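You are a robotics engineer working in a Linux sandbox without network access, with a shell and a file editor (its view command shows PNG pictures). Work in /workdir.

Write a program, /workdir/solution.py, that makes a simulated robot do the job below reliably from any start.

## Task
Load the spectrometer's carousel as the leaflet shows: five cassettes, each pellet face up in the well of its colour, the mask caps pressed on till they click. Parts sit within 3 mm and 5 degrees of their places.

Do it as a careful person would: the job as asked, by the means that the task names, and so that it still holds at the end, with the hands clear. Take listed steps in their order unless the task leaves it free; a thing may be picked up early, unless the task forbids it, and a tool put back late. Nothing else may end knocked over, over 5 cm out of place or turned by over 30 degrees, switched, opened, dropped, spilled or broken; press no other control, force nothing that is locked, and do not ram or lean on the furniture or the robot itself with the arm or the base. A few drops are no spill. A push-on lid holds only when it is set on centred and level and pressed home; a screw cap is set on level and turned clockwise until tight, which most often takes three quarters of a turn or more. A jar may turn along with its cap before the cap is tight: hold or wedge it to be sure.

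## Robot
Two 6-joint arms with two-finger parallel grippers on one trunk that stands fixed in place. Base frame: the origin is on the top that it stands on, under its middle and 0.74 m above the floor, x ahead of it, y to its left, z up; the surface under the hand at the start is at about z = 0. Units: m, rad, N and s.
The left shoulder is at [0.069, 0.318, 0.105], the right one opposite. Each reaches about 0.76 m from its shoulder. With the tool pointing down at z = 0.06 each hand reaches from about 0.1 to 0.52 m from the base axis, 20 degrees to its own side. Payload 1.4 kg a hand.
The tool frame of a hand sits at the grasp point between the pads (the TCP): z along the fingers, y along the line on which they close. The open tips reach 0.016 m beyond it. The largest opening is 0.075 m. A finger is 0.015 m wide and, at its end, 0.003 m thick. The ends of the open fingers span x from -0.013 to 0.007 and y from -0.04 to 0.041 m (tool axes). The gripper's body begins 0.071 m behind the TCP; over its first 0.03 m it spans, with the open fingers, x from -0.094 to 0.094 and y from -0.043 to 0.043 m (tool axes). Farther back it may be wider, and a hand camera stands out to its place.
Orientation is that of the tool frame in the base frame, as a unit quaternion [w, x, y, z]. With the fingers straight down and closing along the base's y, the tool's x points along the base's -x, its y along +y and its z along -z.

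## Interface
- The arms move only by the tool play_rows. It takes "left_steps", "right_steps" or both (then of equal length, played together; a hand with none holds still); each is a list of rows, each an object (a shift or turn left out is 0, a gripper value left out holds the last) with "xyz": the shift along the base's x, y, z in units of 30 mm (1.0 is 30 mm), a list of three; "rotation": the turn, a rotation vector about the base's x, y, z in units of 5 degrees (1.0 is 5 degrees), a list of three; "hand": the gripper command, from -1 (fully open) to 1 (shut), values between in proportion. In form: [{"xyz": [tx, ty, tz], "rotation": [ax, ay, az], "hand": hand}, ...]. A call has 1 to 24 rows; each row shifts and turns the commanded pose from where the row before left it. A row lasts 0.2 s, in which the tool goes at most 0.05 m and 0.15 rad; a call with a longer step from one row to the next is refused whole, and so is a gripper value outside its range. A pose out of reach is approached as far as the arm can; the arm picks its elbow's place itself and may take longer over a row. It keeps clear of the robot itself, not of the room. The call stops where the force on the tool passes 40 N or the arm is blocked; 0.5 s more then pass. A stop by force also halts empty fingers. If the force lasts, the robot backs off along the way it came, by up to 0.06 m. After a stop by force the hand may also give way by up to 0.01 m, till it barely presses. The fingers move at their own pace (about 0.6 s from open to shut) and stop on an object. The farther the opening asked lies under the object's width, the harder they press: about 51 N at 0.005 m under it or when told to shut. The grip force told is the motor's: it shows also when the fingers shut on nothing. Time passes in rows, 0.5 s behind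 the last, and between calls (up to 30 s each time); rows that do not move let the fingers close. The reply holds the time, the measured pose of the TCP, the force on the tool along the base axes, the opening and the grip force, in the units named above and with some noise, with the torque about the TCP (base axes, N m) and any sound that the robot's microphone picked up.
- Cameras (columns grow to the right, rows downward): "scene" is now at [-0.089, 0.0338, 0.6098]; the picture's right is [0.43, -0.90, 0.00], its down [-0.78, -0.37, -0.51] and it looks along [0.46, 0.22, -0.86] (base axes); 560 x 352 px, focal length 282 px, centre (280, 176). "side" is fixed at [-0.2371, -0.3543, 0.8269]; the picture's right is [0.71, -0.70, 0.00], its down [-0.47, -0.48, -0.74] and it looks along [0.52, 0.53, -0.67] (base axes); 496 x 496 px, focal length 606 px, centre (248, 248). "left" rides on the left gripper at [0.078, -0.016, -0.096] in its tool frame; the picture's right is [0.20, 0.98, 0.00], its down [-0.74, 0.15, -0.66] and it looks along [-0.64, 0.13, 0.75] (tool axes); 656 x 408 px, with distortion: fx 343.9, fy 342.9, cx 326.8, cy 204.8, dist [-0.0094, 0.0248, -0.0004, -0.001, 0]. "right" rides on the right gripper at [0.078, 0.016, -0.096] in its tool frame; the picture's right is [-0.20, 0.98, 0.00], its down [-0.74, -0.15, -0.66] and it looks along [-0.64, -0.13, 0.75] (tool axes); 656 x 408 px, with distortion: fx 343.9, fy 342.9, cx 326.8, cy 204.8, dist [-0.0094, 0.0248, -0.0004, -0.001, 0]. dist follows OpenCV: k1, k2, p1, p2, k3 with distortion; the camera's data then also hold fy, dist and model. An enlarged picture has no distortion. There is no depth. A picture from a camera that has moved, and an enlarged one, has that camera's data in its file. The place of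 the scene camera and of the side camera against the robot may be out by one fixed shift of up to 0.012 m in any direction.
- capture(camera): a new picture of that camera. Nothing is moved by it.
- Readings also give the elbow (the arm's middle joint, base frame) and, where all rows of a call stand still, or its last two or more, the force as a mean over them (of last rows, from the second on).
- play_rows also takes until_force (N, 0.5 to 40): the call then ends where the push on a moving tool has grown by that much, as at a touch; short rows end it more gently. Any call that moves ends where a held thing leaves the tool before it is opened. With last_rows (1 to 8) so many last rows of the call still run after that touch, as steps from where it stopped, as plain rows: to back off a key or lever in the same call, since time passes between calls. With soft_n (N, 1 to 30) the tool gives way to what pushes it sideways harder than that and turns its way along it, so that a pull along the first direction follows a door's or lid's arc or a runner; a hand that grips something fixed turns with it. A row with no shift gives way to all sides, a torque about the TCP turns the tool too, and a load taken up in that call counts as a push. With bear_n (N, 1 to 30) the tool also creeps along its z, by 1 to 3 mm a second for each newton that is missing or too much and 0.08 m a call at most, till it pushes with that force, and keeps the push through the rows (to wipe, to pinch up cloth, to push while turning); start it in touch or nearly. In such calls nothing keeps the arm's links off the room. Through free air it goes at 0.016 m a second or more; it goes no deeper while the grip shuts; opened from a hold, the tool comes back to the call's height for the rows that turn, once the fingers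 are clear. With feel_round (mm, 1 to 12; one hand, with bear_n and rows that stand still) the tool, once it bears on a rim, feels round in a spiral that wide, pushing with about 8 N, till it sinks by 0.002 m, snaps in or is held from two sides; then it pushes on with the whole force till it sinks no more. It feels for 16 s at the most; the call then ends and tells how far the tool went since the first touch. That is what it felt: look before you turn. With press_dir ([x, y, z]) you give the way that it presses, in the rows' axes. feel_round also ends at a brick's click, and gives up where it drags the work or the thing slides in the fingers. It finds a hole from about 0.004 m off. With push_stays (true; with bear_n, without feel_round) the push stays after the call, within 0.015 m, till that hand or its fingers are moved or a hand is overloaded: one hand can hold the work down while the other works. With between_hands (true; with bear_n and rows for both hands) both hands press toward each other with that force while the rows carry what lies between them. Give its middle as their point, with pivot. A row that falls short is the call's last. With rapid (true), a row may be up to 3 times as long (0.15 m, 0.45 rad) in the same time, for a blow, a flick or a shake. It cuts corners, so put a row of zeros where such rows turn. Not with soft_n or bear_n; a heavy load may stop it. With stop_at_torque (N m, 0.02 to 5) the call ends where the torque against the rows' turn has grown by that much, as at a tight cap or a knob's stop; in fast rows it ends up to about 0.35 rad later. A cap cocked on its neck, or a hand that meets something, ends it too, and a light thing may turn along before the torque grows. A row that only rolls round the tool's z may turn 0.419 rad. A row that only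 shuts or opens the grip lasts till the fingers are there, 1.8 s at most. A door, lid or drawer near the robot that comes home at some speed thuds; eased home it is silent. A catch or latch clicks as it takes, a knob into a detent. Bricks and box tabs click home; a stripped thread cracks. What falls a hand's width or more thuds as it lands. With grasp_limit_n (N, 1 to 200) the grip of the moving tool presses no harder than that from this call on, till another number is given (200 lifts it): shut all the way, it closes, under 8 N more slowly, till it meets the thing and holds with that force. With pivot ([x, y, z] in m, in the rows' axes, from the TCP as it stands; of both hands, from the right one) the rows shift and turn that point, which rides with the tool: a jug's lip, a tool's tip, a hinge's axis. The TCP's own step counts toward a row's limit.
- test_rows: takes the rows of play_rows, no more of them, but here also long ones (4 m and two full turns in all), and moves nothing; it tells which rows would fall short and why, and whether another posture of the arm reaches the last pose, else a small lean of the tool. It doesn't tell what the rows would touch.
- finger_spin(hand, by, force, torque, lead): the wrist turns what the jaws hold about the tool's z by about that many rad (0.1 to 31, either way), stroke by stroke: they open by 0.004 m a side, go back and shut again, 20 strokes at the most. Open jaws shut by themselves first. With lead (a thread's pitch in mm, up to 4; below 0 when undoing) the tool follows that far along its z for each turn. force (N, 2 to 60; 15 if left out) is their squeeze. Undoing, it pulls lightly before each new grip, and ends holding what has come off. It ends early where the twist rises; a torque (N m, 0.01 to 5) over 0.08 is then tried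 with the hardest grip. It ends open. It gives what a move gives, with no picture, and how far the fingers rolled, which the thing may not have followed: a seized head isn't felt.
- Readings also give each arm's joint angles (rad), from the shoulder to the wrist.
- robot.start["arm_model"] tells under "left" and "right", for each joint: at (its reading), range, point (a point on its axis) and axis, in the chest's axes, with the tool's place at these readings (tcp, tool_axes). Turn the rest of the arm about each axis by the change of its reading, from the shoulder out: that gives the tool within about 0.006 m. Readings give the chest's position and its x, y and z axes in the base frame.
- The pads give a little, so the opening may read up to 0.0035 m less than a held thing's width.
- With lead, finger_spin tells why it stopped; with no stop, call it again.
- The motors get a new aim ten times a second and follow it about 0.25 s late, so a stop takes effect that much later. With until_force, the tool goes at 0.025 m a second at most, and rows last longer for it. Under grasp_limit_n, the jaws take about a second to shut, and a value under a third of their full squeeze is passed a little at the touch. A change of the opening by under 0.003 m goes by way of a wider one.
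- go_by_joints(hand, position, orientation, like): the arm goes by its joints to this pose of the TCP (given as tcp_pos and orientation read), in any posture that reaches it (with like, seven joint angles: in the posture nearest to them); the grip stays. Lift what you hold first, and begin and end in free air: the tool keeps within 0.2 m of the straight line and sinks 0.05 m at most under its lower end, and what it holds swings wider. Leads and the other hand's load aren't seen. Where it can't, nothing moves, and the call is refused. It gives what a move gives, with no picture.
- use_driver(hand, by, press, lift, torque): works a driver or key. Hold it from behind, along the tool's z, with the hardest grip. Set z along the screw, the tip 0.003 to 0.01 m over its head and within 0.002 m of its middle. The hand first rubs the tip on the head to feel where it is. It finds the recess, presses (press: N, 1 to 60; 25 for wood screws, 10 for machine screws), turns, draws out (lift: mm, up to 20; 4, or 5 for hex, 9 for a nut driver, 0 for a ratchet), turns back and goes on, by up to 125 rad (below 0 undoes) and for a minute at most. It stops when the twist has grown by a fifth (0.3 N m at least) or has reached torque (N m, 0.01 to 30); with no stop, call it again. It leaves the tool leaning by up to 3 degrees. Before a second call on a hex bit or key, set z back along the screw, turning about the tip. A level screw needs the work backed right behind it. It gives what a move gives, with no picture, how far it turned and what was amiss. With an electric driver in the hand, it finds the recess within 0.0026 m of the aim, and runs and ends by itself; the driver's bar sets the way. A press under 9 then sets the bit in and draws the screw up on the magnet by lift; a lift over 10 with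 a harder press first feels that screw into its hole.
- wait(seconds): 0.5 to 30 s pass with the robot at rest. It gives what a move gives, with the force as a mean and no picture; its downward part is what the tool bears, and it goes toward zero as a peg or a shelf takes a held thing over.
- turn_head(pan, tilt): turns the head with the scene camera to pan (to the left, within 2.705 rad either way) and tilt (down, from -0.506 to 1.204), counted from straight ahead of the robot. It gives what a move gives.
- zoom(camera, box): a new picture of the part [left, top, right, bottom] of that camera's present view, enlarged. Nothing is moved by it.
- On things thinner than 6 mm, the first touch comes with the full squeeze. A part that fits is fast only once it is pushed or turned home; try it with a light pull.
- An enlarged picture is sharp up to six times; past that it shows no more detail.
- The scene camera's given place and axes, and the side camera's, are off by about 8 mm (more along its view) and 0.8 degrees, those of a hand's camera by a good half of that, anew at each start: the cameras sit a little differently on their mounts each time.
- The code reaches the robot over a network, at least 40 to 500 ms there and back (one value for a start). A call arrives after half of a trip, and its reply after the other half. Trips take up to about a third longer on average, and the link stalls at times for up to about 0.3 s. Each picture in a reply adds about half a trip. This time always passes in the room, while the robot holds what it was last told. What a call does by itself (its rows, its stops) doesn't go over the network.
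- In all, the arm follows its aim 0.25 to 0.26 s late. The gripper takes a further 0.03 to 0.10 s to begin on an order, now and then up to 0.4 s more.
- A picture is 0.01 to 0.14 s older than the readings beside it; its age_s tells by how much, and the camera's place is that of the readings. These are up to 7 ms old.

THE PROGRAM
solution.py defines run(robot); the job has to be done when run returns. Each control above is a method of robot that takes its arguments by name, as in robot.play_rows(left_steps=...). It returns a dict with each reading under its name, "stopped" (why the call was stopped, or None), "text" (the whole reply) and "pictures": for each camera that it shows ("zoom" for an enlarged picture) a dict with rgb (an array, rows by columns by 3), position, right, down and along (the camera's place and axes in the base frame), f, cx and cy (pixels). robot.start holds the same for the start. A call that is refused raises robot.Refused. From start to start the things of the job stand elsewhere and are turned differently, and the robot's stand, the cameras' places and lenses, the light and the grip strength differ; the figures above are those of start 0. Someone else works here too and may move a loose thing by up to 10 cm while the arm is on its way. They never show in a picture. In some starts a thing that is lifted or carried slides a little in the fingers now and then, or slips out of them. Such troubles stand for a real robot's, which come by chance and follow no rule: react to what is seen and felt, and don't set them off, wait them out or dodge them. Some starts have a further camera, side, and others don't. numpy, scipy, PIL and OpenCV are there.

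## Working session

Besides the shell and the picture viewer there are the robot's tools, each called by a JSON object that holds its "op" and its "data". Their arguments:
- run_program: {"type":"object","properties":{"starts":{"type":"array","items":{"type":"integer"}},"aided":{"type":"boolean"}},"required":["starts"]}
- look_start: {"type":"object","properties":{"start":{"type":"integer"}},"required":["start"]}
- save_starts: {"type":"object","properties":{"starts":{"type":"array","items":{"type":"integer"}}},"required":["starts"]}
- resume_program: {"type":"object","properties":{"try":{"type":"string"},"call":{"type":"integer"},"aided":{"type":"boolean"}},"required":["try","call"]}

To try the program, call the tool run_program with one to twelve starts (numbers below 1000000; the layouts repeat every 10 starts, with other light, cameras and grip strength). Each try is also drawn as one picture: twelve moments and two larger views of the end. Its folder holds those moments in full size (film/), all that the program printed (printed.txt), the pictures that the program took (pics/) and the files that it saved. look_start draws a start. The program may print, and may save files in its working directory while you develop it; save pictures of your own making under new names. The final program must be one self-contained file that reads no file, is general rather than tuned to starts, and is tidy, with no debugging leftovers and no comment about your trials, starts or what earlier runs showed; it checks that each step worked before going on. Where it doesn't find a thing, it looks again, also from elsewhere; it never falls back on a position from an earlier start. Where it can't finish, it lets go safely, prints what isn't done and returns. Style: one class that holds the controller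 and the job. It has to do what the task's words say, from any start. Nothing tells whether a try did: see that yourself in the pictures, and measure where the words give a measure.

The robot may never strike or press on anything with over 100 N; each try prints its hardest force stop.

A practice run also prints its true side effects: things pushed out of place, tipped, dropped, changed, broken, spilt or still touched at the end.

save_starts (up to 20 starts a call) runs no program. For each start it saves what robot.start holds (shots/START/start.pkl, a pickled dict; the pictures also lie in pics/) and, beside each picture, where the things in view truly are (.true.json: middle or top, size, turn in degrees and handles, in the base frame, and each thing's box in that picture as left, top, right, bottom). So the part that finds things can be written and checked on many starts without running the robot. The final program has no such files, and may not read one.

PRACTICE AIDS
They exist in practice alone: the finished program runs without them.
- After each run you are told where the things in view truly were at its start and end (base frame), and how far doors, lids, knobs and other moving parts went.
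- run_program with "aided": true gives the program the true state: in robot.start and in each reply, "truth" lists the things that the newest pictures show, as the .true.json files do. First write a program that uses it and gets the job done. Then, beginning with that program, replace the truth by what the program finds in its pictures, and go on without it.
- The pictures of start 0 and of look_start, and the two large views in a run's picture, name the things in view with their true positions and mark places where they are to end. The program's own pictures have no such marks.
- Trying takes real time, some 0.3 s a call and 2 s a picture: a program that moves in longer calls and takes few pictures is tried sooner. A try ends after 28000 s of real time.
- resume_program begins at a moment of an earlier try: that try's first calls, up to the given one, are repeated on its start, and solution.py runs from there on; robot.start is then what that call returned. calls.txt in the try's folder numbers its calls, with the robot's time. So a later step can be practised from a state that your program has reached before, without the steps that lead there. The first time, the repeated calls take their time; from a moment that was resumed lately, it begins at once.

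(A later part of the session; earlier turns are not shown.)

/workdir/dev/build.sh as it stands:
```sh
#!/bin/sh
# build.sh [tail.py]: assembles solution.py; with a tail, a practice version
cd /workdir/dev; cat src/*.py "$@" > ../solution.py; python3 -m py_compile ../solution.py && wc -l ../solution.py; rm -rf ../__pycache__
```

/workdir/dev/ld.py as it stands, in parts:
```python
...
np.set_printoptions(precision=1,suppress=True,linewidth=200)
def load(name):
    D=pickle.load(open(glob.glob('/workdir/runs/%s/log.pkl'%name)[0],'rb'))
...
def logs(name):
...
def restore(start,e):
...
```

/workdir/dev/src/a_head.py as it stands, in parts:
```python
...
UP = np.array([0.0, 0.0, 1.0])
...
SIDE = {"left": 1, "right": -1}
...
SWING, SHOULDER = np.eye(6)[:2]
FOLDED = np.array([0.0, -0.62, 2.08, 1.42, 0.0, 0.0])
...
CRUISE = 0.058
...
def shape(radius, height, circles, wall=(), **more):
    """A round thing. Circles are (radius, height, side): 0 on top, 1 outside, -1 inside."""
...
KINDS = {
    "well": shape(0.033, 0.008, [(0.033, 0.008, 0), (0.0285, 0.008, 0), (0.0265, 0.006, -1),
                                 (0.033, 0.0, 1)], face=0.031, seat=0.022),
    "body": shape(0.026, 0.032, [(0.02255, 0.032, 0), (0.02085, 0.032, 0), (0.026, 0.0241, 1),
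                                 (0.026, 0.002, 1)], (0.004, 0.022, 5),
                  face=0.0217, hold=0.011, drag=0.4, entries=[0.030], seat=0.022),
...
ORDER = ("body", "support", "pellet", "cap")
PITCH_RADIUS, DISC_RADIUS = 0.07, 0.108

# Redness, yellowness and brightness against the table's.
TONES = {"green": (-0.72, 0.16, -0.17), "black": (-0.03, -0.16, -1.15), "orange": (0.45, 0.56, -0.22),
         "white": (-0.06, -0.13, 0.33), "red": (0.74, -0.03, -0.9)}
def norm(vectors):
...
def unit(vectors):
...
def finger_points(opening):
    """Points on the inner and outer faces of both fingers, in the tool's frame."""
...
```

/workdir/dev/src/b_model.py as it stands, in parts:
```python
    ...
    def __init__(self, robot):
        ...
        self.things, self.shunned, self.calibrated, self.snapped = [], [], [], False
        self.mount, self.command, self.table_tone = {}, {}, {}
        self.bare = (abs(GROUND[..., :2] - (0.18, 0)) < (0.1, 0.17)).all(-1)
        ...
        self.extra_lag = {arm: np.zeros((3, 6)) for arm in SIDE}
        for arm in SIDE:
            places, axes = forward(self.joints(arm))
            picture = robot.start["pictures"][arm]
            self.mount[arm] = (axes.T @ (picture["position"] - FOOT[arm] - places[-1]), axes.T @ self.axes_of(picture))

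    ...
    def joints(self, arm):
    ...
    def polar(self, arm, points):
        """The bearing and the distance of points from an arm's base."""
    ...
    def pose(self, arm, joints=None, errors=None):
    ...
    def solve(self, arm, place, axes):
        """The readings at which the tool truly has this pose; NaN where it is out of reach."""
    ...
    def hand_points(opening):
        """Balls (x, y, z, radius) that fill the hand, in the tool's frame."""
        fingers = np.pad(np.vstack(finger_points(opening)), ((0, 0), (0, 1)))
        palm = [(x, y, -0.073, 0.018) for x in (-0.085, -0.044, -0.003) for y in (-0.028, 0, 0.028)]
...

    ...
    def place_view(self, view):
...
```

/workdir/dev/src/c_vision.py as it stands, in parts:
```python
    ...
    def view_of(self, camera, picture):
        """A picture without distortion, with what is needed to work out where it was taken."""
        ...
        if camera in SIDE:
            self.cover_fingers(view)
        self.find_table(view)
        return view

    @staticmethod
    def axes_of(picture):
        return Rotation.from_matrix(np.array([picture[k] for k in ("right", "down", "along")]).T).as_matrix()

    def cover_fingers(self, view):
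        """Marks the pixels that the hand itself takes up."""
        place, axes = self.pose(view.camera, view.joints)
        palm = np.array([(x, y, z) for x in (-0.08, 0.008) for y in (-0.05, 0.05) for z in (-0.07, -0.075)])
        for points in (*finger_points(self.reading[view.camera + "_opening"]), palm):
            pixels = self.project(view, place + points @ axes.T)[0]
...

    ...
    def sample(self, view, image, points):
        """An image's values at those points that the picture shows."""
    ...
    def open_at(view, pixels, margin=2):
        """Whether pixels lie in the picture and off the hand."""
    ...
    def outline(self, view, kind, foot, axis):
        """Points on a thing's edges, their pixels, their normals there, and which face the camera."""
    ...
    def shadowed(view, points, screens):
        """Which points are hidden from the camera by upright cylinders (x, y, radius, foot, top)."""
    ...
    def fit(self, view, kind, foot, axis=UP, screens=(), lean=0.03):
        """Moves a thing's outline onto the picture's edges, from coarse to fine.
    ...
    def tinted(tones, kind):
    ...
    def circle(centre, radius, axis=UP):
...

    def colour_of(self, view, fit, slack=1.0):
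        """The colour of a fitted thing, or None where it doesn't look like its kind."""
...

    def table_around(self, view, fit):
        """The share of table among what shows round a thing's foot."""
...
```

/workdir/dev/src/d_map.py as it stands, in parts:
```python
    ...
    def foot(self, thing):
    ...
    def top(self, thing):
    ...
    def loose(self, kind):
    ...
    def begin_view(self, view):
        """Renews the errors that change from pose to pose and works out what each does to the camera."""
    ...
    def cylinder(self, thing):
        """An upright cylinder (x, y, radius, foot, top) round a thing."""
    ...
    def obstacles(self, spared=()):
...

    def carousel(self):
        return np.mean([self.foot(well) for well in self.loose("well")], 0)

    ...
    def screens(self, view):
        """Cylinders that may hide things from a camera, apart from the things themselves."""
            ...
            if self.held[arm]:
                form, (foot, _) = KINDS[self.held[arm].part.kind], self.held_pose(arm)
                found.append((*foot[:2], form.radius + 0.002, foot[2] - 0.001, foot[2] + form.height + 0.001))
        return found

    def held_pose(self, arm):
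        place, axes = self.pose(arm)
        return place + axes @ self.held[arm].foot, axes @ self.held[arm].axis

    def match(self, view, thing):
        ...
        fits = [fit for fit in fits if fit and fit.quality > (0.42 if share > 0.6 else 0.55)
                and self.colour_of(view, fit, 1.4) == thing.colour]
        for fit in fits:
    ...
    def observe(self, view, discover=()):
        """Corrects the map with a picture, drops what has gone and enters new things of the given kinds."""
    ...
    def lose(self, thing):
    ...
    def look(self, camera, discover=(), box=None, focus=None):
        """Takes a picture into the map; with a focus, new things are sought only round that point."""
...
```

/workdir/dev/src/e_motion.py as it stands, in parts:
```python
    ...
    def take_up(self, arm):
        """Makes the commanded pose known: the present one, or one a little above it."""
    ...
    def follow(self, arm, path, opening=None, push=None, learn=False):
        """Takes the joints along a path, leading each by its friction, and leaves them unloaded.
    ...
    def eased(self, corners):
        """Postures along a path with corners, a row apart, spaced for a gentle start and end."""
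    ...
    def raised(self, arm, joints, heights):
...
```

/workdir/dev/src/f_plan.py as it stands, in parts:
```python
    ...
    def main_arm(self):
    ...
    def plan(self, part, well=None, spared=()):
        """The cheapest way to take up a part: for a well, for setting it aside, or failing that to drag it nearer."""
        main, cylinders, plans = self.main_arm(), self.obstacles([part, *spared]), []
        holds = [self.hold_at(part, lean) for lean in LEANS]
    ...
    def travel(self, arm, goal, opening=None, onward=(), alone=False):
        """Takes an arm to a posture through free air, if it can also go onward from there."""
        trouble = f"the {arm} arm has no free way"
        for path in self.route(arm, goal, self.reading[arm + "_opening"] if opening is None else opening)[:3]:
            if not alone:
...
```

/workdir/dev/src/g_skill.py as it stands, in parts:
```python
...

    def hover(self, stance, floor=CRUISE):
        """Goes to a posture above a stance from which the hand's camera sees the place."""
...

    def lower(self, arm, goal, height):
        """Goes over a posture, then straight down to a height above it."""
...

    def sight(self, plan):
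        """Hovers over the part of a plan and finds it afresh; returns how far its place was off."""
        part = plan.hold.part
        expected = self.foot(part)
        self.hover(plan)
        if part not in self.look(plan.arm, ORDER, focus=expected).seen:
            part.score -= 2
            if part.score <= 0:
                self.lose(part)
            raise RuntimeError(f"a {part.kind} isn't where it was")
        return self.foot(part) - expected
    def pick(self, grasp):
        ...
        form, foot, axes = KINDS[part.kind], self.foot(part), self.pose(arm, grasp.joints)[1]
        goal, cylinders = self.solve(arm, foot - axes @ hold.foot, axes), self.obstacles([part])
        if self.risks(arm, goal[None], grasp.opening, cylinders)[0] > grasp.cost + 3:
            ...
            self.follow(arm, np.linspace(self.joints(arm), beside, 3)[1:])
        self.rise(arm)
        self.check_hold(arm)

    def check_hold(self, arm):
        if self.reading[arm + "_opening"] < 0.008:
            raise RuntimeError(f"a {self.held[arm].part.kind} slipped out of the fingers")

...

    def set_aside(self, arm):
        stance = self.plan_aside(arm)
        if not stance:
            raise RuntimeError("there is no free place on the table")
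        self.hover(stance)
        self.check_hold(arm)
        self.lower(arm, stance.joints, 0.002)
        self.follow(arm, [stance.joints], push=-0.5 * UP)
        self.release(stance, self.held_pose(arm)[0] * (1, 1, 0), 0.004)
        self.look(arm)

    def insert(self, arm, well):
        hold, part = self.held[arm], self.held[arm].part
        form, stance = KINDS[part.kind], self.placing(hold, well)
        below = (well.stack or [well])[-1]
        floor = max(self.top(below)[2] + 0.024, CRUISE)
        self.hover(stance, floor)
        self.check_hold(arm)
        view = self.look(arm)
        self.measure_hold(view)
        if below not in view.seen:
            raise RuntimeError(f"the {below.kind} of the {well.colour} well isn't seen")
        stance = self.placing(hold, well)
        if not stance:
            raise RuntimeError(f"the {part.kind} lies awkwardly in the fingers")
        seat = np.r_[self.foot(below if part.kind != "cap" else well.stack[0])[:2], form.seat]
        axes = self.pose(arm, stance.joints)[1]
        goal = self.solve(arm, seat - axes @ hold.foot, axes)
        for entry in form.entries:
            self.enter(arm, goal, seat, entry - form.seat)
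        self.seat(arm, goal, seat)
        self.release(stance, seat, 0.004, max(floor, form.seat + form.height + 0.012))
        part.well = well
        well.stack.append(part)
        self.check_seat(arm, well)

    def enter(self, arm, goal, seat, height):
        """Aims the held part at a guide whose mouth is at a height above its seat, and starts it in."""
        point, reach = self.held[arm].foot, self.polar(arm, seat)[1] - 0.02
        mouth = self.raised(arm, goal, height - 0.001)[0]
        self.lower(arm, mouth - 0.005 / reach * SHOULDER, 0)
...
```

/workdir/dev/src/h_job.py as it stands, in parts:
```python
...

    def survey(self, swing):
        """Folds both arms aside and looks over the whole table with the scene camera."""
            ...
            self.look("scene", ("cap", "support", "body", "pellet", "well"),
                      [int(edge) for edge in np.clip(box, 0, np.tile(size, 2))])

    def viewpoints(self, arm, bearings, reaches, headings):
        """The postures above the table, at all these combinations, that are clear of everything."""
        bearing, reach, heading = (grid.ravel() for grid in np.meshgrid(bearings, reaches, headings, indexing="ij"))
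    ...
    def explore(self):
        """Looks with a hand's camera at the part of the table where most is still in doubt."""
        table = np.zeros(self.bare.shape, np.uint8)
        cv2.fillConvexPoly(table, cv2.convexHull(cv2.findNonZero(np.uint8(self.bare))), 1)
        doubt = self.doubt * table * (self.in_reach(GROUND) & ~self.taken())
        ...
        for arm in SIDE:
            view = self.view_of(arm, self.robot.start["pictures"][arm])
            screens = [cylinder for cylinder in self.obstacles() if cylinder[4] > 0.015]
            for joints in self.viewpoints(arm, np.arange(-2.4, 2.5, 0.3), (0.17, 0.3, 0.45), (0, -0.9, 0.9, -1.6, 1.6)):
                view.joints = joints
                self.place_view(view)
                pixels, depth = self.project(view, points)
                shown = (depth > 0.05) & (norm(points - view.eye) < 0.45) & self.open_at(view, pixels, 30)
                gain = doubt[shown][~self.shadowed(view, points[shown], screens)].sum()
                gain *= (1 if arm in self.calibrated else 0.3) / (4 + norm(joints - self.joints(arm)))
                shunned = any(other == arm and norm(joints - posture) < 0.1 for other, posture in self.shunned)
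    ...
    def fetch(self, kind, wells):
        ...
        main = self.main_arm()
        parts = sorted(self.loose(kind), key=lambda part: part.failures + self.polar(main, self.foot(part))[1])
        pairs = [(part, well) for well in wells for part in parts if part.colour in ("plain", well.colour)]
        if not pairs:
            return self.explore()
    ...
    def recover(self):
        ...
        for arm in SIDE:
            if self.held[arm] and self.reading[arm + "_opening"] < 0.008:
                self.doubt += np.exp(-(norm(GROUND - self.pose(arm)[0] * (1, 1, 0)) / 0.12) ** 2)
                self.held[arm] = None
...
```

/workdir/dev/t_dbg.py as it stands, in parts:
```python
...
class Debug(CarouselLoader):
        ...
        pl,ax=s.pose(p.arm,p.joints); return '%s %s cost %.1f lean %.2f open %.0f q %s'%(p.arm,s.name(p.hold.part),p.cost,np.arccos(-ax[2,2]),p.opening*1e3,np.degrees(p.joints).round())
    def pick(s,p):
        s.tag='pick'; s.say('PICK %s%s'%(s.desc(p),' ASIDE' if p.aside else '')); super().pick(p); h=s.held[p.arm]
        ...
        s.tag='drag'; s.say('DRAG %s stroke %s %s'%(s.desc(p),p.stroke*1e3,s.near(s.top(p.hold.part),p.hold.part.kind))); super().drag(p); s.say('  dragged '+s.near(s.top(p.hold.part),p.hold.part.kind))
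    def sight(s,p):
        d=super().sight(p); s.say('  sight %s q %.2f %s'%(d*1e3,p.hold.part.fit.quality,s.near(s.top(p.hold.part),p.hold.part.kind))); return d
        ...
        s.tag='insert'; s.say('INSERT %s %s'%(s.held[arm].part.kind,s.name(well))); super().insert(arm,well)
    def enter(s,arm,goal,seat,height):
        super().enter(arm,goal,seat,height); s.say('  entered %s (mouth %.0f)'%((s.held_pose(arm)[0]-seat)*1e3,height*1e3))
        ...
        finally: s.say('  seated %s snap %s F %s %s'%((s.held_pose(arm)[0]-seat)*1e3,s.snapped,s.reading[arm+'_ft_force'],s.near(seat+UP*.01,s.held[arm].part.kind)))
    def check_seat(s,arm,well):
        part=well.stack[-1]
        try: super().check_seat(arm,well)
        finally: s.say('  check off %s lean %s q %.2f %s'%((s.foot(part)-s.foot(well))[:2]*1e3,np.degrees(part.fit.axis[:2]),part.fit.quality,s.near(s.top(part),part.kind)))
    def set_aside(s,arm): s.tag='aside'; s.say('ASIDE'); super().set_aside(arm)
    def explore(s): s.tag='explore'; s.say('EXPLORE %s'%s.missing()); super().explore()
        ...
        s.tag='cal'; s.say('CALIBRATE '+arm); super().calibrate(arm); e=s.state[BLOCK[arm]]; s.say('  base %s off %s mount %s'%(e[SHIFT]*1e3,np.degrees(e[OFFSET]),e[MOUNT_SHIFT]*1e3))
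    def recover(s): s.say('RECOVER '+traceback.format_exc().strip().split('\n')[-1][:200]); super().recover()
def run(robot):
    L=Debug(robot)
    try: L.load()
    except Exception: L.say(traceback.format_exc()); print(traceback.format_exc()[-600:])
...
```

```bash
cd /workdir; cut -c1-210 runs/013_start10/trace.txt | sed -n 1,75p
```

```text
[12 v1]   look scene seen 9 new  lost [] missing ['cap', 'support', 'body', 'pellet', 'well']
[14 v2]   look scene seen 5 new  lost [] missing ['cap', 'support', 'body', 'pellet', 'well']
[16 v3]   look scene seen 0 new  lost [] missing ['cap', 'support', 'body', 'pellet', 'well']
[18 v4]   look scene seen 1 new  lost [] missing ['cap', 'support', 'body', 'pellet', 'well']
[20 v5]   look scene seen 5 new  lost [] missing ['support', 'body', 'well']
[22 v6]   look scene seen 12 new  lost [] missing ['support', 'body']
[24 v7]   look scene seen 0 new  lost [] missing ['support', 'body']
[26 v8]   look scene seen 1 new  lost [] missing ['support', 'body']
[28 v9]   look scene seen 2 new  lost [] missing ['support', 'body']
[30 v10]   look scene seen 2 new  lost [] missing ['support', 'body']
[32 v11]   look scene seen 0 new  lost [] missing ['support', 'body']
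[32 v11] CALIBRATE left
[35 v12]   look left seen 12 new ['support[312.4 559. ]', 'body[197.4 461. ]', 'body[314.7 664.1]'] lost [] missing ['support', 'body']
[38 v13]   look left seen 9 new [] lost [] missing ['support', 'body']
[41 v14]   look left seen 8 new ['body[219.7 694. ]'] lost [] missing ['support']
[44 v15]   look left seen 9 new [] lost [] missing ['support']
[44 v15]   base [ 7.8 11.   3.7] off [ 0.2  0.5 -0.1  2.8  2.  -1.8] mount [ 0.1 -0.1 -1.5]
[44 v15] EXPLORE ['support']
[50 v16]   look left seen 0 new [] lost [] missing ['support']
[50 v16] EXPLORE ['support']
[54 v17]   look left seen 3 new ['support[282.3 779.5]'] lost [] missing []
[54 v17] PICK left body[194.2 456.1] cost 0.4 lean 0.30 open 66 q [ 48. -24. 145.  38.  -8. -19.]
[57 v18]   look left seen 7 new [] lost [] missing []
[57 v18]   sight [0.1 0.6 0. ] q 0.79 truth[195. 449.  16.] tilt 0
[58 v18]   settle [0.8 0.3 0.9] -> [0.8 0.3 0.9] in 0
[59 v18]   settle [-0.4  0.1  0.6] -> [-0.4  0.1  0.6] in 0
[61 v18]   held w 49.8 foot err [ 0.1 -0.   0.6]
[61 v18] INSERT body orange well[370.6 264.9]
[64 v19]   look left seen 5 new [] lost [] missing []
[64 v19]   hold dfoot [ 0.4  0.1 -0.2] daxis [-0.4  0.   0.1] at [366.7 267.9  71.5] truth[368. 262.  72.] tilt 1
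[70 v19]   settle [-1.9  0.5 -1.6] -> [-0.2  0.3 -0. ] in 5
[71 v19]   entered [-0.2  0.3  2.2] (mouth 8)
[72 v19]   seated [-0.3 -0.   2.2] snap False F [0.1, 1.0, -0.3] truth[371. 259.  40.] tilt 1
[76 v20]   look left seen 5 new [] lost [] missing []
[76 v20]   check off [0.1 0.2] lean [ 0.  -0.1] q 1.00 truth[371. 259.  38.] tilt 0
[76 v20] PICK left body[303.3 477.7] cost 0.4 lean 0.40 open 66 q [ 34.  -6. 133.  26.  -7.  -9.]
[79 v21]   look left seen 6 new [] lost [] missing []
[79 v21]   sight [0.2 0.  0. ] q 0.91 truth[304. 471.  16.] tilt 0
[80 v21]   settle [ 1.9 -0.7  0.3] -> [ 1.9 -0.7  0.3] in 0
[83 v21]   settle [1.4 0.6 1.3] -> [0.2 0.2 0.1] in 2
[85 v21]   held w 49.5 foot err [-0.7  0.  -0.3]
[85 v21] INSERT body black well[371.  347.3]
[88 v22]   look left seen 6 new [] lost [] missing []
[88 v22]   hold dfoot [1.  0.2 0.2] daxis [-0.3 -0.   0.1] at [360.5 349.1  70.8] truth[361. 343.  71.] tilt 1
[94 v22]   settle [-1.5 -1.2 -1.3] -> [-0.3  0.  -0.1] in 5
[95 v22]   entered [-1.  -0.2  1.4] (mouth 8)
[96 v22]   seated [-1.  -0.3  1.4] snap False F [0.2, 0.5, 0.3] truth[371. 341.  40.] tilt 1
[100 v23]   look left seen 6 new [] lost [] missing []
[100 v23]   check off [-0.9  0.1] lean [0.4 0.1] q 0.94 truth[371. 341.  38.] tilt 0
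[100 v23] PICK left body[397.8 478.6] cost 0.3 lean 0.30 open 66 q [ 27.  16. 108.  35.  -2.   2.]
[103 v24]   look left seen 4 new [] lost [] missing []
[103 v24]   sight [0.2 0.1 0. ] q 0.90 truth[399. 473.  16.] tilt 0
[104 v24]   settle [ 2.1  0.8 -0.6] -> [ 2.1  0.8 -0.6] in 0
[107 v24]   settle [2.7 2.  1.3] -> [ 0.4 -0.9 -0.5] in 2
[109 v24]   held w 50.2 foot err [ 0.6  0.  -0.2]
[109 v24] INSERT body white well[292.2 239.6]
[112 v25]   look left seen 7 new [] lost [] missing []
[112 v25]   hold dfoot [-0.3  0.1  0.1] daxis [-0.1  0.   0. ] at [292.5 240.5  70.1] truth[294. 235.  70.] tilt 0
[115 v25]   settle [ 2.1  0.6 -1.6] -> [-0.1  0.2 -0. ] in 2
[116 v25]   entered [-2.3  0.7  1.2] (mouth 8)
[117 v25]   seated [-2.3  0.7  1.2] snap False F [-1.3, -0.7, -0.1] truth[293. 233.  39.] tilt 1
[121 v26]   look left seen 9 new [] lost [] missing []
[121 v26]   check off [-0.3  0.2] lean [ 0.1 -0.1] q 0.97 truth[293. 234.  38.] tilt 0
[121 v26] PICK left body[219.7 694.1] cost 0.4 lean 0.40 open 66 q [ 68.  20. 103.  30.  -7.  -8.]
[124 v27]   look left seen 3 new [] lost [] missing []
[124 v27]   sight [-0.2 -0.1  0. ] q 0.97 truth[219. 687.  16.] tilt 0
[126 v27]   settle [ 1.7  2.3 -0.5] -> [ 1.9  0.8 -0.8] in 1
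[128 v27]   settle [ 1.5  2.4 -0.7] -> [-0.2 -0.7 -0.7] in 1
[130 v27]   held w 50.9 foot err [-1.  -0.  -0.4]
[130 v27] INSERT body green well[292.7 372.6]
[133 v28]   look left seen 9 new [] lost [] missing []
[133 v28]   hold dfoot [ 0.3  0.2 -0.1] daxis [-0.1  0.   0.1] at [279.9 370.7  70. ] truth[281. 365.  70.] tilt 1
[136 v28]   settle [0.6 1.  0.4] -> [-0.2  0.  -0.1] in 2
[137 v28]   entered [-0.9  0.3  1.7] (mouth 8)
[138 v28]   seated [-1.4 -0.3  1.1] snap False F [0.9, 0.8, 1.2] truth[293. 366.  40.] tilt 1
```

```bash
cd /workdir/dev; export OMP_NUM_THREADS=1 OPENBLAS_NUM_THREADS=1; cat > /tmp/col.py <<'E'
import sys; sys.path.insert(0,'/workdir/dev')
from ld import *
np.set_printoptions(precision=2)
start,E=logs('013_start10')
for i in [49,50,53,57,58,61]:
    L,v=restore(start,E[i-1]); L.begin_view(v); v.screens=L.screens(v)
    for x in L.things:
        if x.kind=='pellet':
            f=L.fit(v,'pellet',L.foot(x),x.axis)
            if f and f.quality>.4:
                face=np.vstack([L.sample(v,v.tone,L.circle(f.top,r,f.axis)) for r in(.008,.0125)])
                if len(face): print(i,x.colour,bool(x.well),'q%.2f'%f.quality,len(face),np.median(face,0),np.percentile(face[:,2],[10,90]),L.colour_of(v,f,1.4))
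print(E[0].keys())
E
python3 /tmp/col.py
```

```text
50 orange True q0.96 72 [ 0.5   0.67 -0.48] [-0.85 -0.35] None
53 orange True q0.96 72 [ 0.45  0.64 -0.27] [-0.32 -0.21] orange
53 black True q0.88 72 [-0.02 -0.15 -1.34] [-1.65 -1.18] None
57 green False q0.40 72 [-0.8   0.23 -0.72] [-1.01 -0.08] None
57 orange True q1.00 49 [ 0.49  0.69 -0.47] [-0.49 -0.43] orange
57 white True q1.00 72 [-0.04 -0.11  0.21] [0.19 0.22] white
58 orange True q0.93 43 [ 0.5  0.7 -0.5] [-0.53 -0.47] orange
58 white True q0.95 72 [-0.05 -0.11  0.22] [0.18 0.24] white
61 orange True q0.95 14 [ 0.46  0.65 -0.33] [-0.34 -0.32] None
61 black True q0.88 72 [-0.01 -0.12 -1.38] [-1.44 -1.32] black
61 white True q0.88 72 [-0.08 -0.12  0.22] [0.21 0.23] white
61 red True q0.93 72 [ 0.83  0.02 -1.27] [-1.36 -1.21] red
dict_keys(['cam', 'tag', 'pic', 'state', 'truth', 'call'])
```

View /workdir/runs/013_start10/film.png

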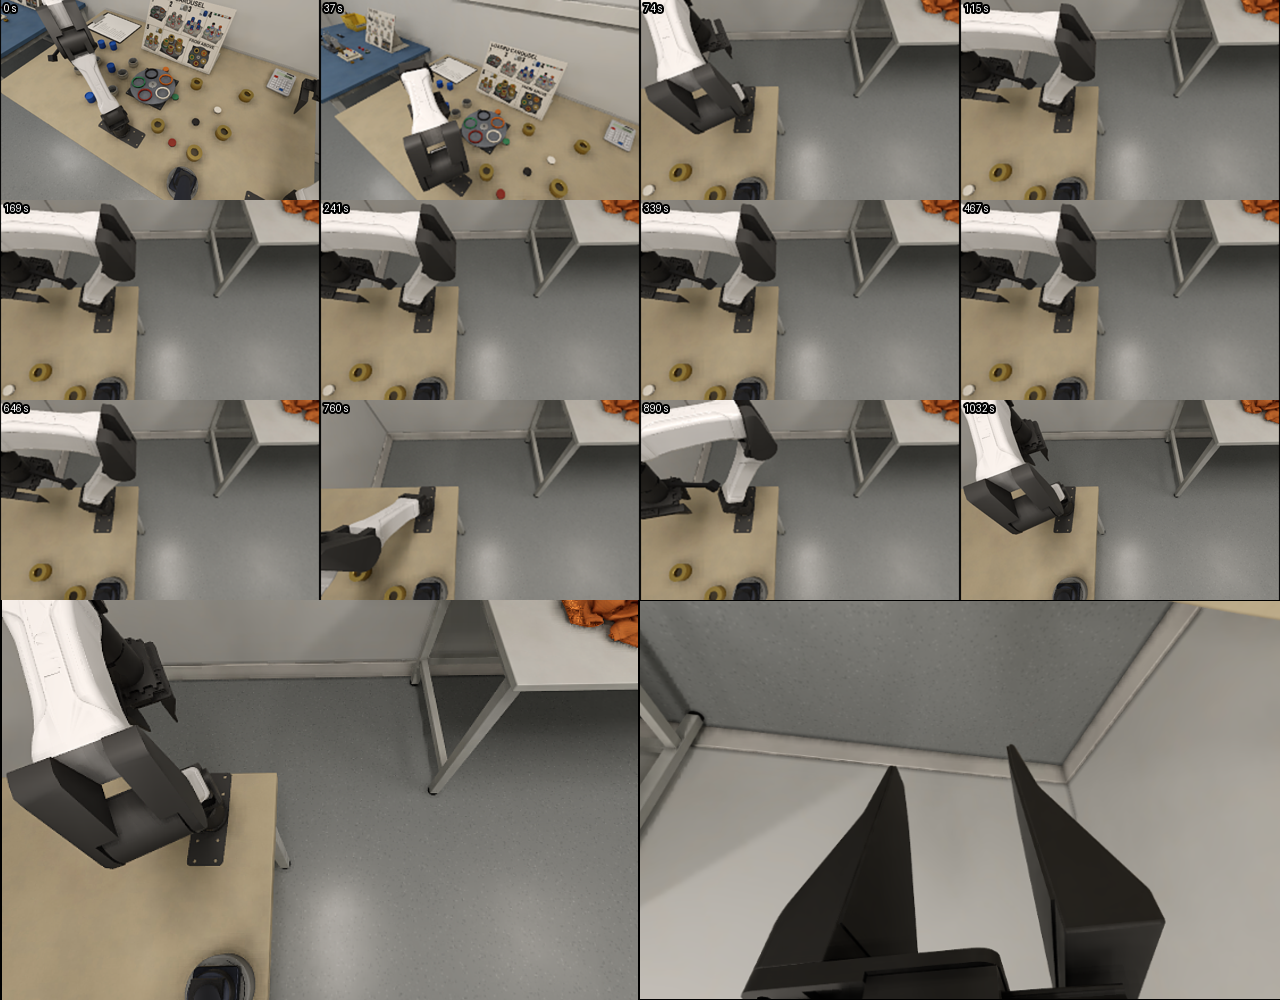

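```bash
cd /workdir/dev; cat > /tmp/ed1.py <<'E'
import sys; sys.path.insert(0,'/workdir/dev')
from sub import sub
import re
# ---- colour
s=open('/workdir/dev/src/c_vision.py').read()
a=s.index('    def colour_of('); b=s.index('    def table_around')
s=s[:a]+'''    def colour_of(self, view, fit, screens=(), strict=True):
        """The colour of a fitted thing, or None where it doesn't look like its kind."""
        radii = (KINDS[fit.kind].face, 0.0125)[:1 + (fit.kind == "pellet")]
        points = np.vstack([self.circle(fit.top, radius, fit.axis) for radius in radii])
        face = self.sample(view, view.tone, points[~self.shadowed(view, points, screens)])
        if len(face) < 6:
            return None
        if fit.kind not in ("well", "pellet"):
            return "plain" if self.tinted(face, fit.kind).mean() > 0.4 else None
        scale = (0.33, 0.27, 0.5) if strict else (0.45, 0.38, 0.9)
        misses = {name: norm((face - tone) / scale) for name, tone in TONES.items()}
        name = min(TONES, key=lambda name: np.median(misses[name]))
        if name == "white" and np.percentile(face[:, 2], 70) < (0.0 if strict else -0.3):
            return None
        if strict and fit.kind == "pellet" and np.median(abs(face[:, 2] - np.median(face[:, 2]))) > 0.09:
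            return None
        return name if np.mean(misses[name] < 1) > (0.7 if fit.kind == "pellet" else 0.35) else None

'''+s[b:]
open('/workdir/dev/src/c_vision.py','w').write(s)
sub('d_map.py','self.colour_of(view, fit, 1.4) == thing.colour','self.colour_of(view, fit, screens, strict=False) == thing.colour')
# ---- previews
sub('c_vision.py','''    @staticmethod
    def axes_of(picture):''','''    def preview(self, arm, joints):
        """The view that a hand's camera would have at a posture, without a picture."""
        picture = self.robot.start["pictures"][arm]
        view = Record(camera=arm, joints=joints, focal=np.full(2, picture["f"]), size=np.array(picture["rgb"].shape[1::-1]),
                      centre=np.array([picture["cx"], picture["cy"]]), covered=np.zeros(picture["rgb"].shape[:2], np.uint8))
        self.place_view(view)
        return view

    @staticmethod
    def axes_of(picture):''')
sub('c_vision.py','''    def cover_fingers(self, view):
        """Marks the pixels that the hand itself takes up."""''','''    def cover_fingers(self, view, opening):
        """Marks the pixels that the hand itself takes up."""''')
sub('c_vision.py','finger_points(self.reading[view.camera + "_opening"])','finger_points(opening)')
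sub('c_vision.py','self.cover_fingers(view)\n','self.cover_fingers(view, self.reading[camera + "_opening"])\n')
sub('d_map.py','''                form, (foot, _) = KINDS[self.held[arm].part.kind], self.held_pose(arm)
''','''                form = KINDS[self.held[arm].part.kind]
                foot = self.held_pose(arm, view.joints if arm == view.camera else None)[0]
''')
sub('d_map.py','''    def held_pose(self, arm):
        place, axes = self.pose(arm)''','''    def held_pose(self, arm, joints=None):
        place, axes = self.pose(arm, joints)''')
sub('d_map.py','''    def carousel(self):''','''    def around(self, part, spared=()):
        """The obstacles near a part, without those that it stands in or on."""
        foot, form = self.foot(part), KINDS[part.kind]
        return [(x, y, radius, low, top) for x, y, radius, low, top in self.obstacles([part, *spared])
                if np.hypot(x - foot[0], y - foot[1]) > 0.012 or top > foot[2] + form.hold + 0.004]

    def carousel(self):''')
sub('f_plan.py','self.main_arm(), self.obstacles([part, *spared]), []','self.main_arm(), self.around(part, spared), []')
s=open('/workdir/dev/src/g_skill.py').read()
a=s.index('    def hover('); b=s.index('    def lower(')
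s=s[:a]+'''    def lookouts(self, stance, thing, floor):
        """Postures above a stance from which the hand's camera sees a thing, the best first."""
        arm, cylinders = stance.arm, self.obstacles()
        above = self.raised(arm, stance.joints, self.headroom(arm, stance.joints, floor))[0]
        place, axes = self.pose(arm, above)
        aside = unit(np.cross(UP, axes[:, 2] - axes[:, 0]))
        shifts = np.array([ahead * np.cross(aside, UP) + side * aside + up * UP for up in (0, 0.04)
                           for ahead in (0, -0.03, 0.03, -0.06, 0.06) for side in (0, -0.035, 0.035)])
        postures = self.solve(arm, place + shifts, np.tile(axes, (len(shifts), 1, 1)))
        opening = self.reading[arm + "_opening"] if self.held[arm] else stance.opening
        costs = self.risks(arm, postures, opening, cylinders) + 25 * norm(shifts)
        others = [self.cylinder(other) for other in self.things if other is not thing]
        for k in np.flatnonzero(np.isfinite(costs)):
            view = self.preview(arm, postures[k])
            self.cover_fingers(view, opening)
            points, _, _, shown = self.outline(view, thing.kind, self.foot(thing), thing.axis)
            shown &= ~self.shadowed(view, points, self.screens(view) + others)
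            costs[k] += 20 * max(0, 0.7 - shown.mean()) ** 2 + 2 * (1 - shown.mean()) - 3 * unit(view.eye - self.top(thing))[2]
            if self.gaps(arm, np.linspace(postures[k], above, 4), opening, cylinders)[0].min() < 0.003:
                costs[k] = np.inf
        found = []
        while len(found) < 3 and np.isfinite(costs.min()):
            found.append(postures[costs.argmin()])
            costs[norm(shifts - shifts[costs.argmin()]) < 0.045] = np.inf
        return found or [above]

    def hover(self, stance, thing, floor=CRUISE, discover=()):
        """Goes above a stance and looks for a thing, from up to three sides; returns the last view."""
        arm, expected = stance.arm, self.foot(thing)
        for lookout in self.lookouts(stance, thing, floor):
            self.travel(arm, lookout, None if self.held[arm] else stance.opening, [stance.joints])
            self.check_hold(arm)
            view = self.look(arm, discover, focus=expected)
            if thing in view.seen or thing not in self.things:
                break
        return view

'''+s[b:]
a=s.index('    def sight('); b=s.index('    def pick(')
s=s[:a]+'''    def sight(self, plan):
        """Hovers over the part of a plan and finds it afresh; returns how far its place was off."""
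        part = plan.hold.part
        expected = self.foot(part)
        if part not in self.hover(plan, part, max(CRUISE, self.top(part)[2] + 0.019), ORDER).seen:
            self.lose(part)
            raise RuntimeError(f"a {part.kind} isn't where it was")
        return self.foot(part) - expected

'''+s[b:]
a=s.index('    def set_aside(')
s=s[:a]+'''    def set_aside(self, arm):
        stance = self.plan_aside(arm)
        if not stance:
            raise RuntimeError("there is no free place on the table")
        self.travel(arm, self.raised(arm, stance.joints, self.headroom(arm, stance.joints))[0], onward=[stance.joints])
        self.check_hold(arm)
        self.look(arm, ORDER, focus=stance.foot)
        if self.gaps(arm, stance.joints[None], stance.opening, self.obstacles())[0] < 0.0005:
            raise RuntimeError("a place on the table is no longer free")
        self.lower(arm, stance.joints, 0.002)
        self.follow(arm, [stance.joints], push=-0.5 * UP)
        self.release(stance, self.held_pose(arm)[0] * (1, 1, 0), 0.004)
        self.look(arm)

    def insert(self, arm, well):
        hold, part = self.held[arm], self.held[arm].part
        form, stance = KINDS[part.kind], self.placing(hold, well)
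        below = (well.stack or [well])[-1]
        floor = max(self.top(below)[2] + 0.024, CRUISE)
        view = self.hover(stance, below, floor)
        self.measure_hold(view)
        if below not in view.seen:
            well.suspect = True
            raise RuntimeError(f"the {below.kind} of the {well.colour} well isn't seen")
        stance = self.placing(hold, well)
        if not stance:
            raise RuntimeError(f"the {part.kind} lies awkwardly in the fingers")
        seat = np.r_[self.foot(below if part.kind != "cap" else well.stack[0])[:2], form.seat]
        axes = self.pose(arm, stance.joints)[1]
        goal = self.solve(arm, seat - axes @ hold.foot, axes)
        for entry in form.entries:
            self.enter(arm, goal, seat, entry - form.seat)
        self.seat(arm, goal, seat)
        part.well = well
        well.stack.append(part)
        floor = max(floor, form.seat + form.height + 0.012)
        self.release(stance, seat, 0.004, floor)
        self.check_seat(stance, well, floor)

'''+s[s.index('    def enter('):s.index('    def check_seat(')]+'''    def check_seat(self, stance, well, floor):
        """Looks whether the part that was put in last sits centred and level; if not, it is loose again."""
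        part = well.stack[-1]
        seat = self.foot(well.stack[1] if part.kind == "pellet" else well)
        view = self.look(stance.arm)
        if part not in view.seen:
            view = self.hover(stance, part, floor)
        if part in view.seen:
            fit = self.fit(view, part.kind, part.fit.foot, part.fit.axis, view.screens, lean=0.2) or part.fit
            if norm((self.foot(part) - seat)[:2]) < 0.0028 and norm(fit.axis[:2]) < 0.06:
                return
        part.well = None
        well.stack.pop()
        raise RuntimeError(f"the {part.kind} in the {well.colour} well doesn't sit right")
'''
open('/workdir/dev/src/g_skill.py','w').write(s)
sub('g_skill.py','goal, cylinders = self.solve(arm, foot - axes @ hold.foot, axes), self.obstacles([part])','goal, cylinders = self.solve(arm, foot - axes @ hold.foot, axes), self.around(part)')
sub('g_skill.py','''        if self.reading[arm + "_opening"] < 0.008:
            raise''','''        if self.held[arm] and self.reading[arm + "_opening"] < 0.008:
            raise''')
sub('g_skill.py','''        self.rise(arm)
        self.check_hold(arm)''','''        self.rise(arm, max(CRUISE, foot[2] + 0.04))
        self.check_hold(arm)''')
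sub('f_plan.py','''        trouble = f"the {arm} arm has no free way"
''','''        if abs(goal - self.joints(arm)).max() < 0.01 and opening is None:
            return None
        trouble = f"the {arm} arm has no free way"
''')
sub('h_job.py','''            view = self.view_of(arm, self.robot.start["pictures"][arm])
            screens''','''            screens''')
sub('h_job.py','''                view.joints = joints
                self.place_view(view)
''','''                view = self.preview(arm, joints)
''')
sub('h_job.py','''                shown = (depth > 0.05) & (norm(points - view.eye) < 0.45) & self.open_at(view, pixels, 30)
''','''                shown = (depth > 0.05) & (norm(points - view.eye) < 0.45) & self.open_at(view, pixels, 30)
                shown &= (pixels[:, 1] < 0.45 * view.size[1]) | (abs(pixels[:, 0] / view.size[0] - 0.5) > 0.35)
''')
sub('h_job.py','''        for arm in SIDE:
            self.travel(arm, FOLDED + SWING * SIDE[arm] * swing, alone=True)
        size''','''        self.park(swing)
        size''')
sub('h_job.py','''    def survey(self, swing):''','''    def park(self, swing):
        for arm in SIDE:
            self.travel(arm, FOLDED + SWING * SIDE[arm] * swing, alone=True)

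    def survey(self, swing):''')
sub('h_job.py','''np.tile(size, 2))])
''','''np.tile(size, 2))])
        if self.loose("well"):
            self.reading = self.robot.turn_head(pan=float(np.arctan2(*self.carousel()[1::-1])), tilt=0.95)
''')
s=open('/workdir/dev/src/h_job.py').read()
s=s[:s.index('    def load(')]+'''    def advance(self):
        """Does the next thing that the job needs."""
        arm = next((arm for arm in SIDE if self.held[arm]), None)
        if not self.loose("well"):
            self.surveys += 1
            self.survey((0.3, 1.1, 1.7)[self.surveys % 3])
        elif self.main_arm() not in self.calibrated:
            self.calibrate(self.main_arm())
        elif "well" in self.missing() or (self.missing() and self.searches < 10 and not arm):
            self.explore()
        elif arm:
            self.deliver(arm, *self.next_wells())
        else:
            self.fetch(*self.next_wells())

    def loaded(self):
        return sum(len(well.stack) for well in self.loose("well"))

    def attempt(self, action, *arguments):
        """Runs an action; after a mishap it lifts the hands clear. Tells whether it went through."""
        try:
            action(*arguments)
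            return True
        except (RuntimeError, self.robot.Refused) as error:
            print(f"Mishap: {error}")
            if action != self.recover:
                self.attempt(self.recover)
            return False

    def begin(self):
        self.view_of("scene", self.robot.start["pictures"]["scene"])
        for arm in SIDE:
            self.take_up(arm)
        for arm in SIDE:
            self.follow(arm, self.eased([self.joints(arm), FOLDED + SWING * self.joints(arm)[0]]))

    def finish(self):
        """Sets down what is still held, takes the hands away and tells what is left undone."""
        for arm in SIDE:
            for _ in range(3):
                if self.held[arm]:
                    self.attempt(self.set_aside, arm)
        self.attempt(self.park, 1.1)
        stacks = {well.colour: well.stack for well in self.loose("well")}
        for colour in TONES:
            lacking = ORDER[len(stacks.get(colour, ())):]
            if lacking:
                print(f"Not done: the {colour} well lacks its {', '.join(lacking)}.")

    def load(self):
        self.attempt(self.begin)
        best = idle = 0
        while best < len(TONES) * len(ORDER) and idle < PATIENCE:
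            self.attempt(self.advance)
            best, idle = (self.loaded(), 0) if self.loaded() > best else (best, idle + 1)
        self.finish()
'''
open('/workdir/dev/src/h_job.py','w').write(s)
sub('h_job.py','''        table = np.zeros(self.bare.shape, np.uint8)
''','''        self.searches += 1
        table = np.zeros(self.bare.shape, np.uint8)
''')
sub('b_model.py','''        self.mount, self''','''        self.surveys = self.searches = 0
        self.mount, self''')
sub('a_head.py','''PITCH_RADIUS, DISC_RADIUS = 0.07, 0.108
''','''PITCH_RADIUS, DISC_RADIUS = 0.07, 0.108
PATIENCE = 24
''')
sub('h_job.py','''        parts = sorted(self.loose(kind), key=lambda part: part.failures + self.polar(main, self.foot(part))[1])
''','''        parts = sorted(self.loose(kind), key=lambda part: part.failures + self.polar(main, self.foot(part))[1])
        parts = [part for part in parts if part.height > 0.005] or parts
''')
E
python3 /tmp/ed1.py
python3 - <<'E'
s=open('/workdir/dev/t_dbg.py').read()
s=s.replace('''    def check_seat(s,arm,well):
        part=well.stack[-1]
        try: super().check_seat(arm,well)''','''    def check_seat(s,stance,well,floor):
        part=well.stack[-1]
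        try: super().check_seat(stance,well,floor)''')
s=s.replace('''    def recover(s): s.say('RECOVER '+traceback.format_exc().strip().split('\\n')[-1][:200]); super().recover()''','''    def recover(s): s.say('RECOVER '+traceback.format_exc().strip().split('\\n')[-1][:200]); super().recover()
    def lookouts(s,st,thing,floor):
        t=time.time(); r=super().lookouts(st,thing,floor); p=s.pose(st.arm,st.joints)[0]; s.say('  lookouts %s %.1fs'%([(s.pose(st.arm,j)[0]-p)*1e3 for j in r],time.time()-t)); return r''')
s=s.replace("def run(robot):\n","import builtins\ndef print(*a):\n    if not str(a[0]).startswith('Mishap'): builtins.print(*a)\ndef run(robot):\n")
open('/workdir/dev/t_dbg.py','w').write(s)
s=open('/workdir/dev/tv.py').read().replace("L.colour_of(v,f,1.4)","L.colour_of(v,f,scr,False)"); open('/workdir/dev/tv.py','w').write(s)
E
export OMP_NUM_THREADS=1 OPENBLAS_NUM_THREADS=1; cat > /tmp/lk.py <<'E'
import sys; sys.path.insert(0,'/workdir/dev')
from ld import *
start,E=logs('013_start10')
for i in [18,19,35,36,50,52,53,57,60]:
    L,v=restore(start,E[i-1]); L.observe(v); arm=v.camera; print(i,E[i-1]['tag'],[ (t.kind,t.colour) for t in v.seen if t.kind=='pellet'])
    t=time.time()
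    if L.held[arm]:
        h=L.held[arm]; w=min(L.loose('well'),key=lambda w:norm(L.foot(w)-L.held_pose(arm)[0])); st=L.placing(h,w); th=(w.stack or [w])[-1]; fl=max(L.top(th)[2]+.024,CRUISE)
    else:
        th=min([t for t in L.things if t.kind!='well' and not t.well],key=lambda t:norm(L.foot(t)-L.pose(arm)[0])); st=L.plan(th); fl=CRUISE
    t1=time.time(); r=L.lookouts(st,th,fl); p=L.pose(arm,st.joints)[0]; print('   ',th.kind,th.colour,[(L.pose(arm,j)[0]-p)*1e3 for j in r],'%.2f %.2f'%(t1-t,time.time()-t1))
E
python3 /tmp/lk.py
```

```text
18 pick []
    body plain [array([-0., -0., 47.]), array([ 33. , -11.7,  87. ]), array([43. , 16.6, 47. ])] 0.21 0.16
19 insert []
    well orange [array([-0.,  0., 36.]), array([  0.7, -35. ,  76. ]), array([ 30.7, -34.4,  36. ])] 0.01 0.18
35 insert [('pellet', 'orange')]
    pellet orange [array([-0. ,  0. , 54.5]), array([ -0.5, -35. ,  94.5]), array([ 0.5, 35. , 94.5])] 0.20 0.16
36 pick []
    support plain [array([-0. , -0. , 28.5]), array([46. , -2.5, 28.5]), array([ 25.3, -24.2,  68.5])] 0.20 0.18
50 insert [('pellet', 'orange')]
    pellet green [array([-0. ,  0. , 54.5]), array([  0.9, -30. ,  94.5]), array([ 35.9, -28.9,  54.5])] 0.31 0.14
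52 insert [('pellet', 'orange')]
    support plain [array([29.8,  3.6, 27. ]), array([-0., -0., 67.]), array([-4.2, 34.7, 27. ])] 0.02 0.19
53 insert [('pellet', 'black'), ('pellet', 'orange')]
    pellet green [array([-0. ,  0. , 54.5]), array([  0.9, -30. ,  94.5]), array([ 35.9, -28.9,  54.5])] 0.33 0.15
57 pick [('pellet', 'white'), ('pellet', 'orange'), ('pellet', 'green')]
    pellet green [array([-0. ,  0. , 54.5]), array([  0.9, -30. ,  94.5]), array([ 35.9, -29. ,  54.5])] 0.34 0.17
60 insert [('pellet', 'white'), ('pellet', 'black')]
    support plain [array([29.7,  4.3, 27. ]), array([-0.,  0., 67.]), array([-5. , 34.6, 27. ])] 0.02 0.18
```

```bash
cd /workdir/dev; ./build.sh t_dbg.py
```

```text
1581 ../solution.py
```

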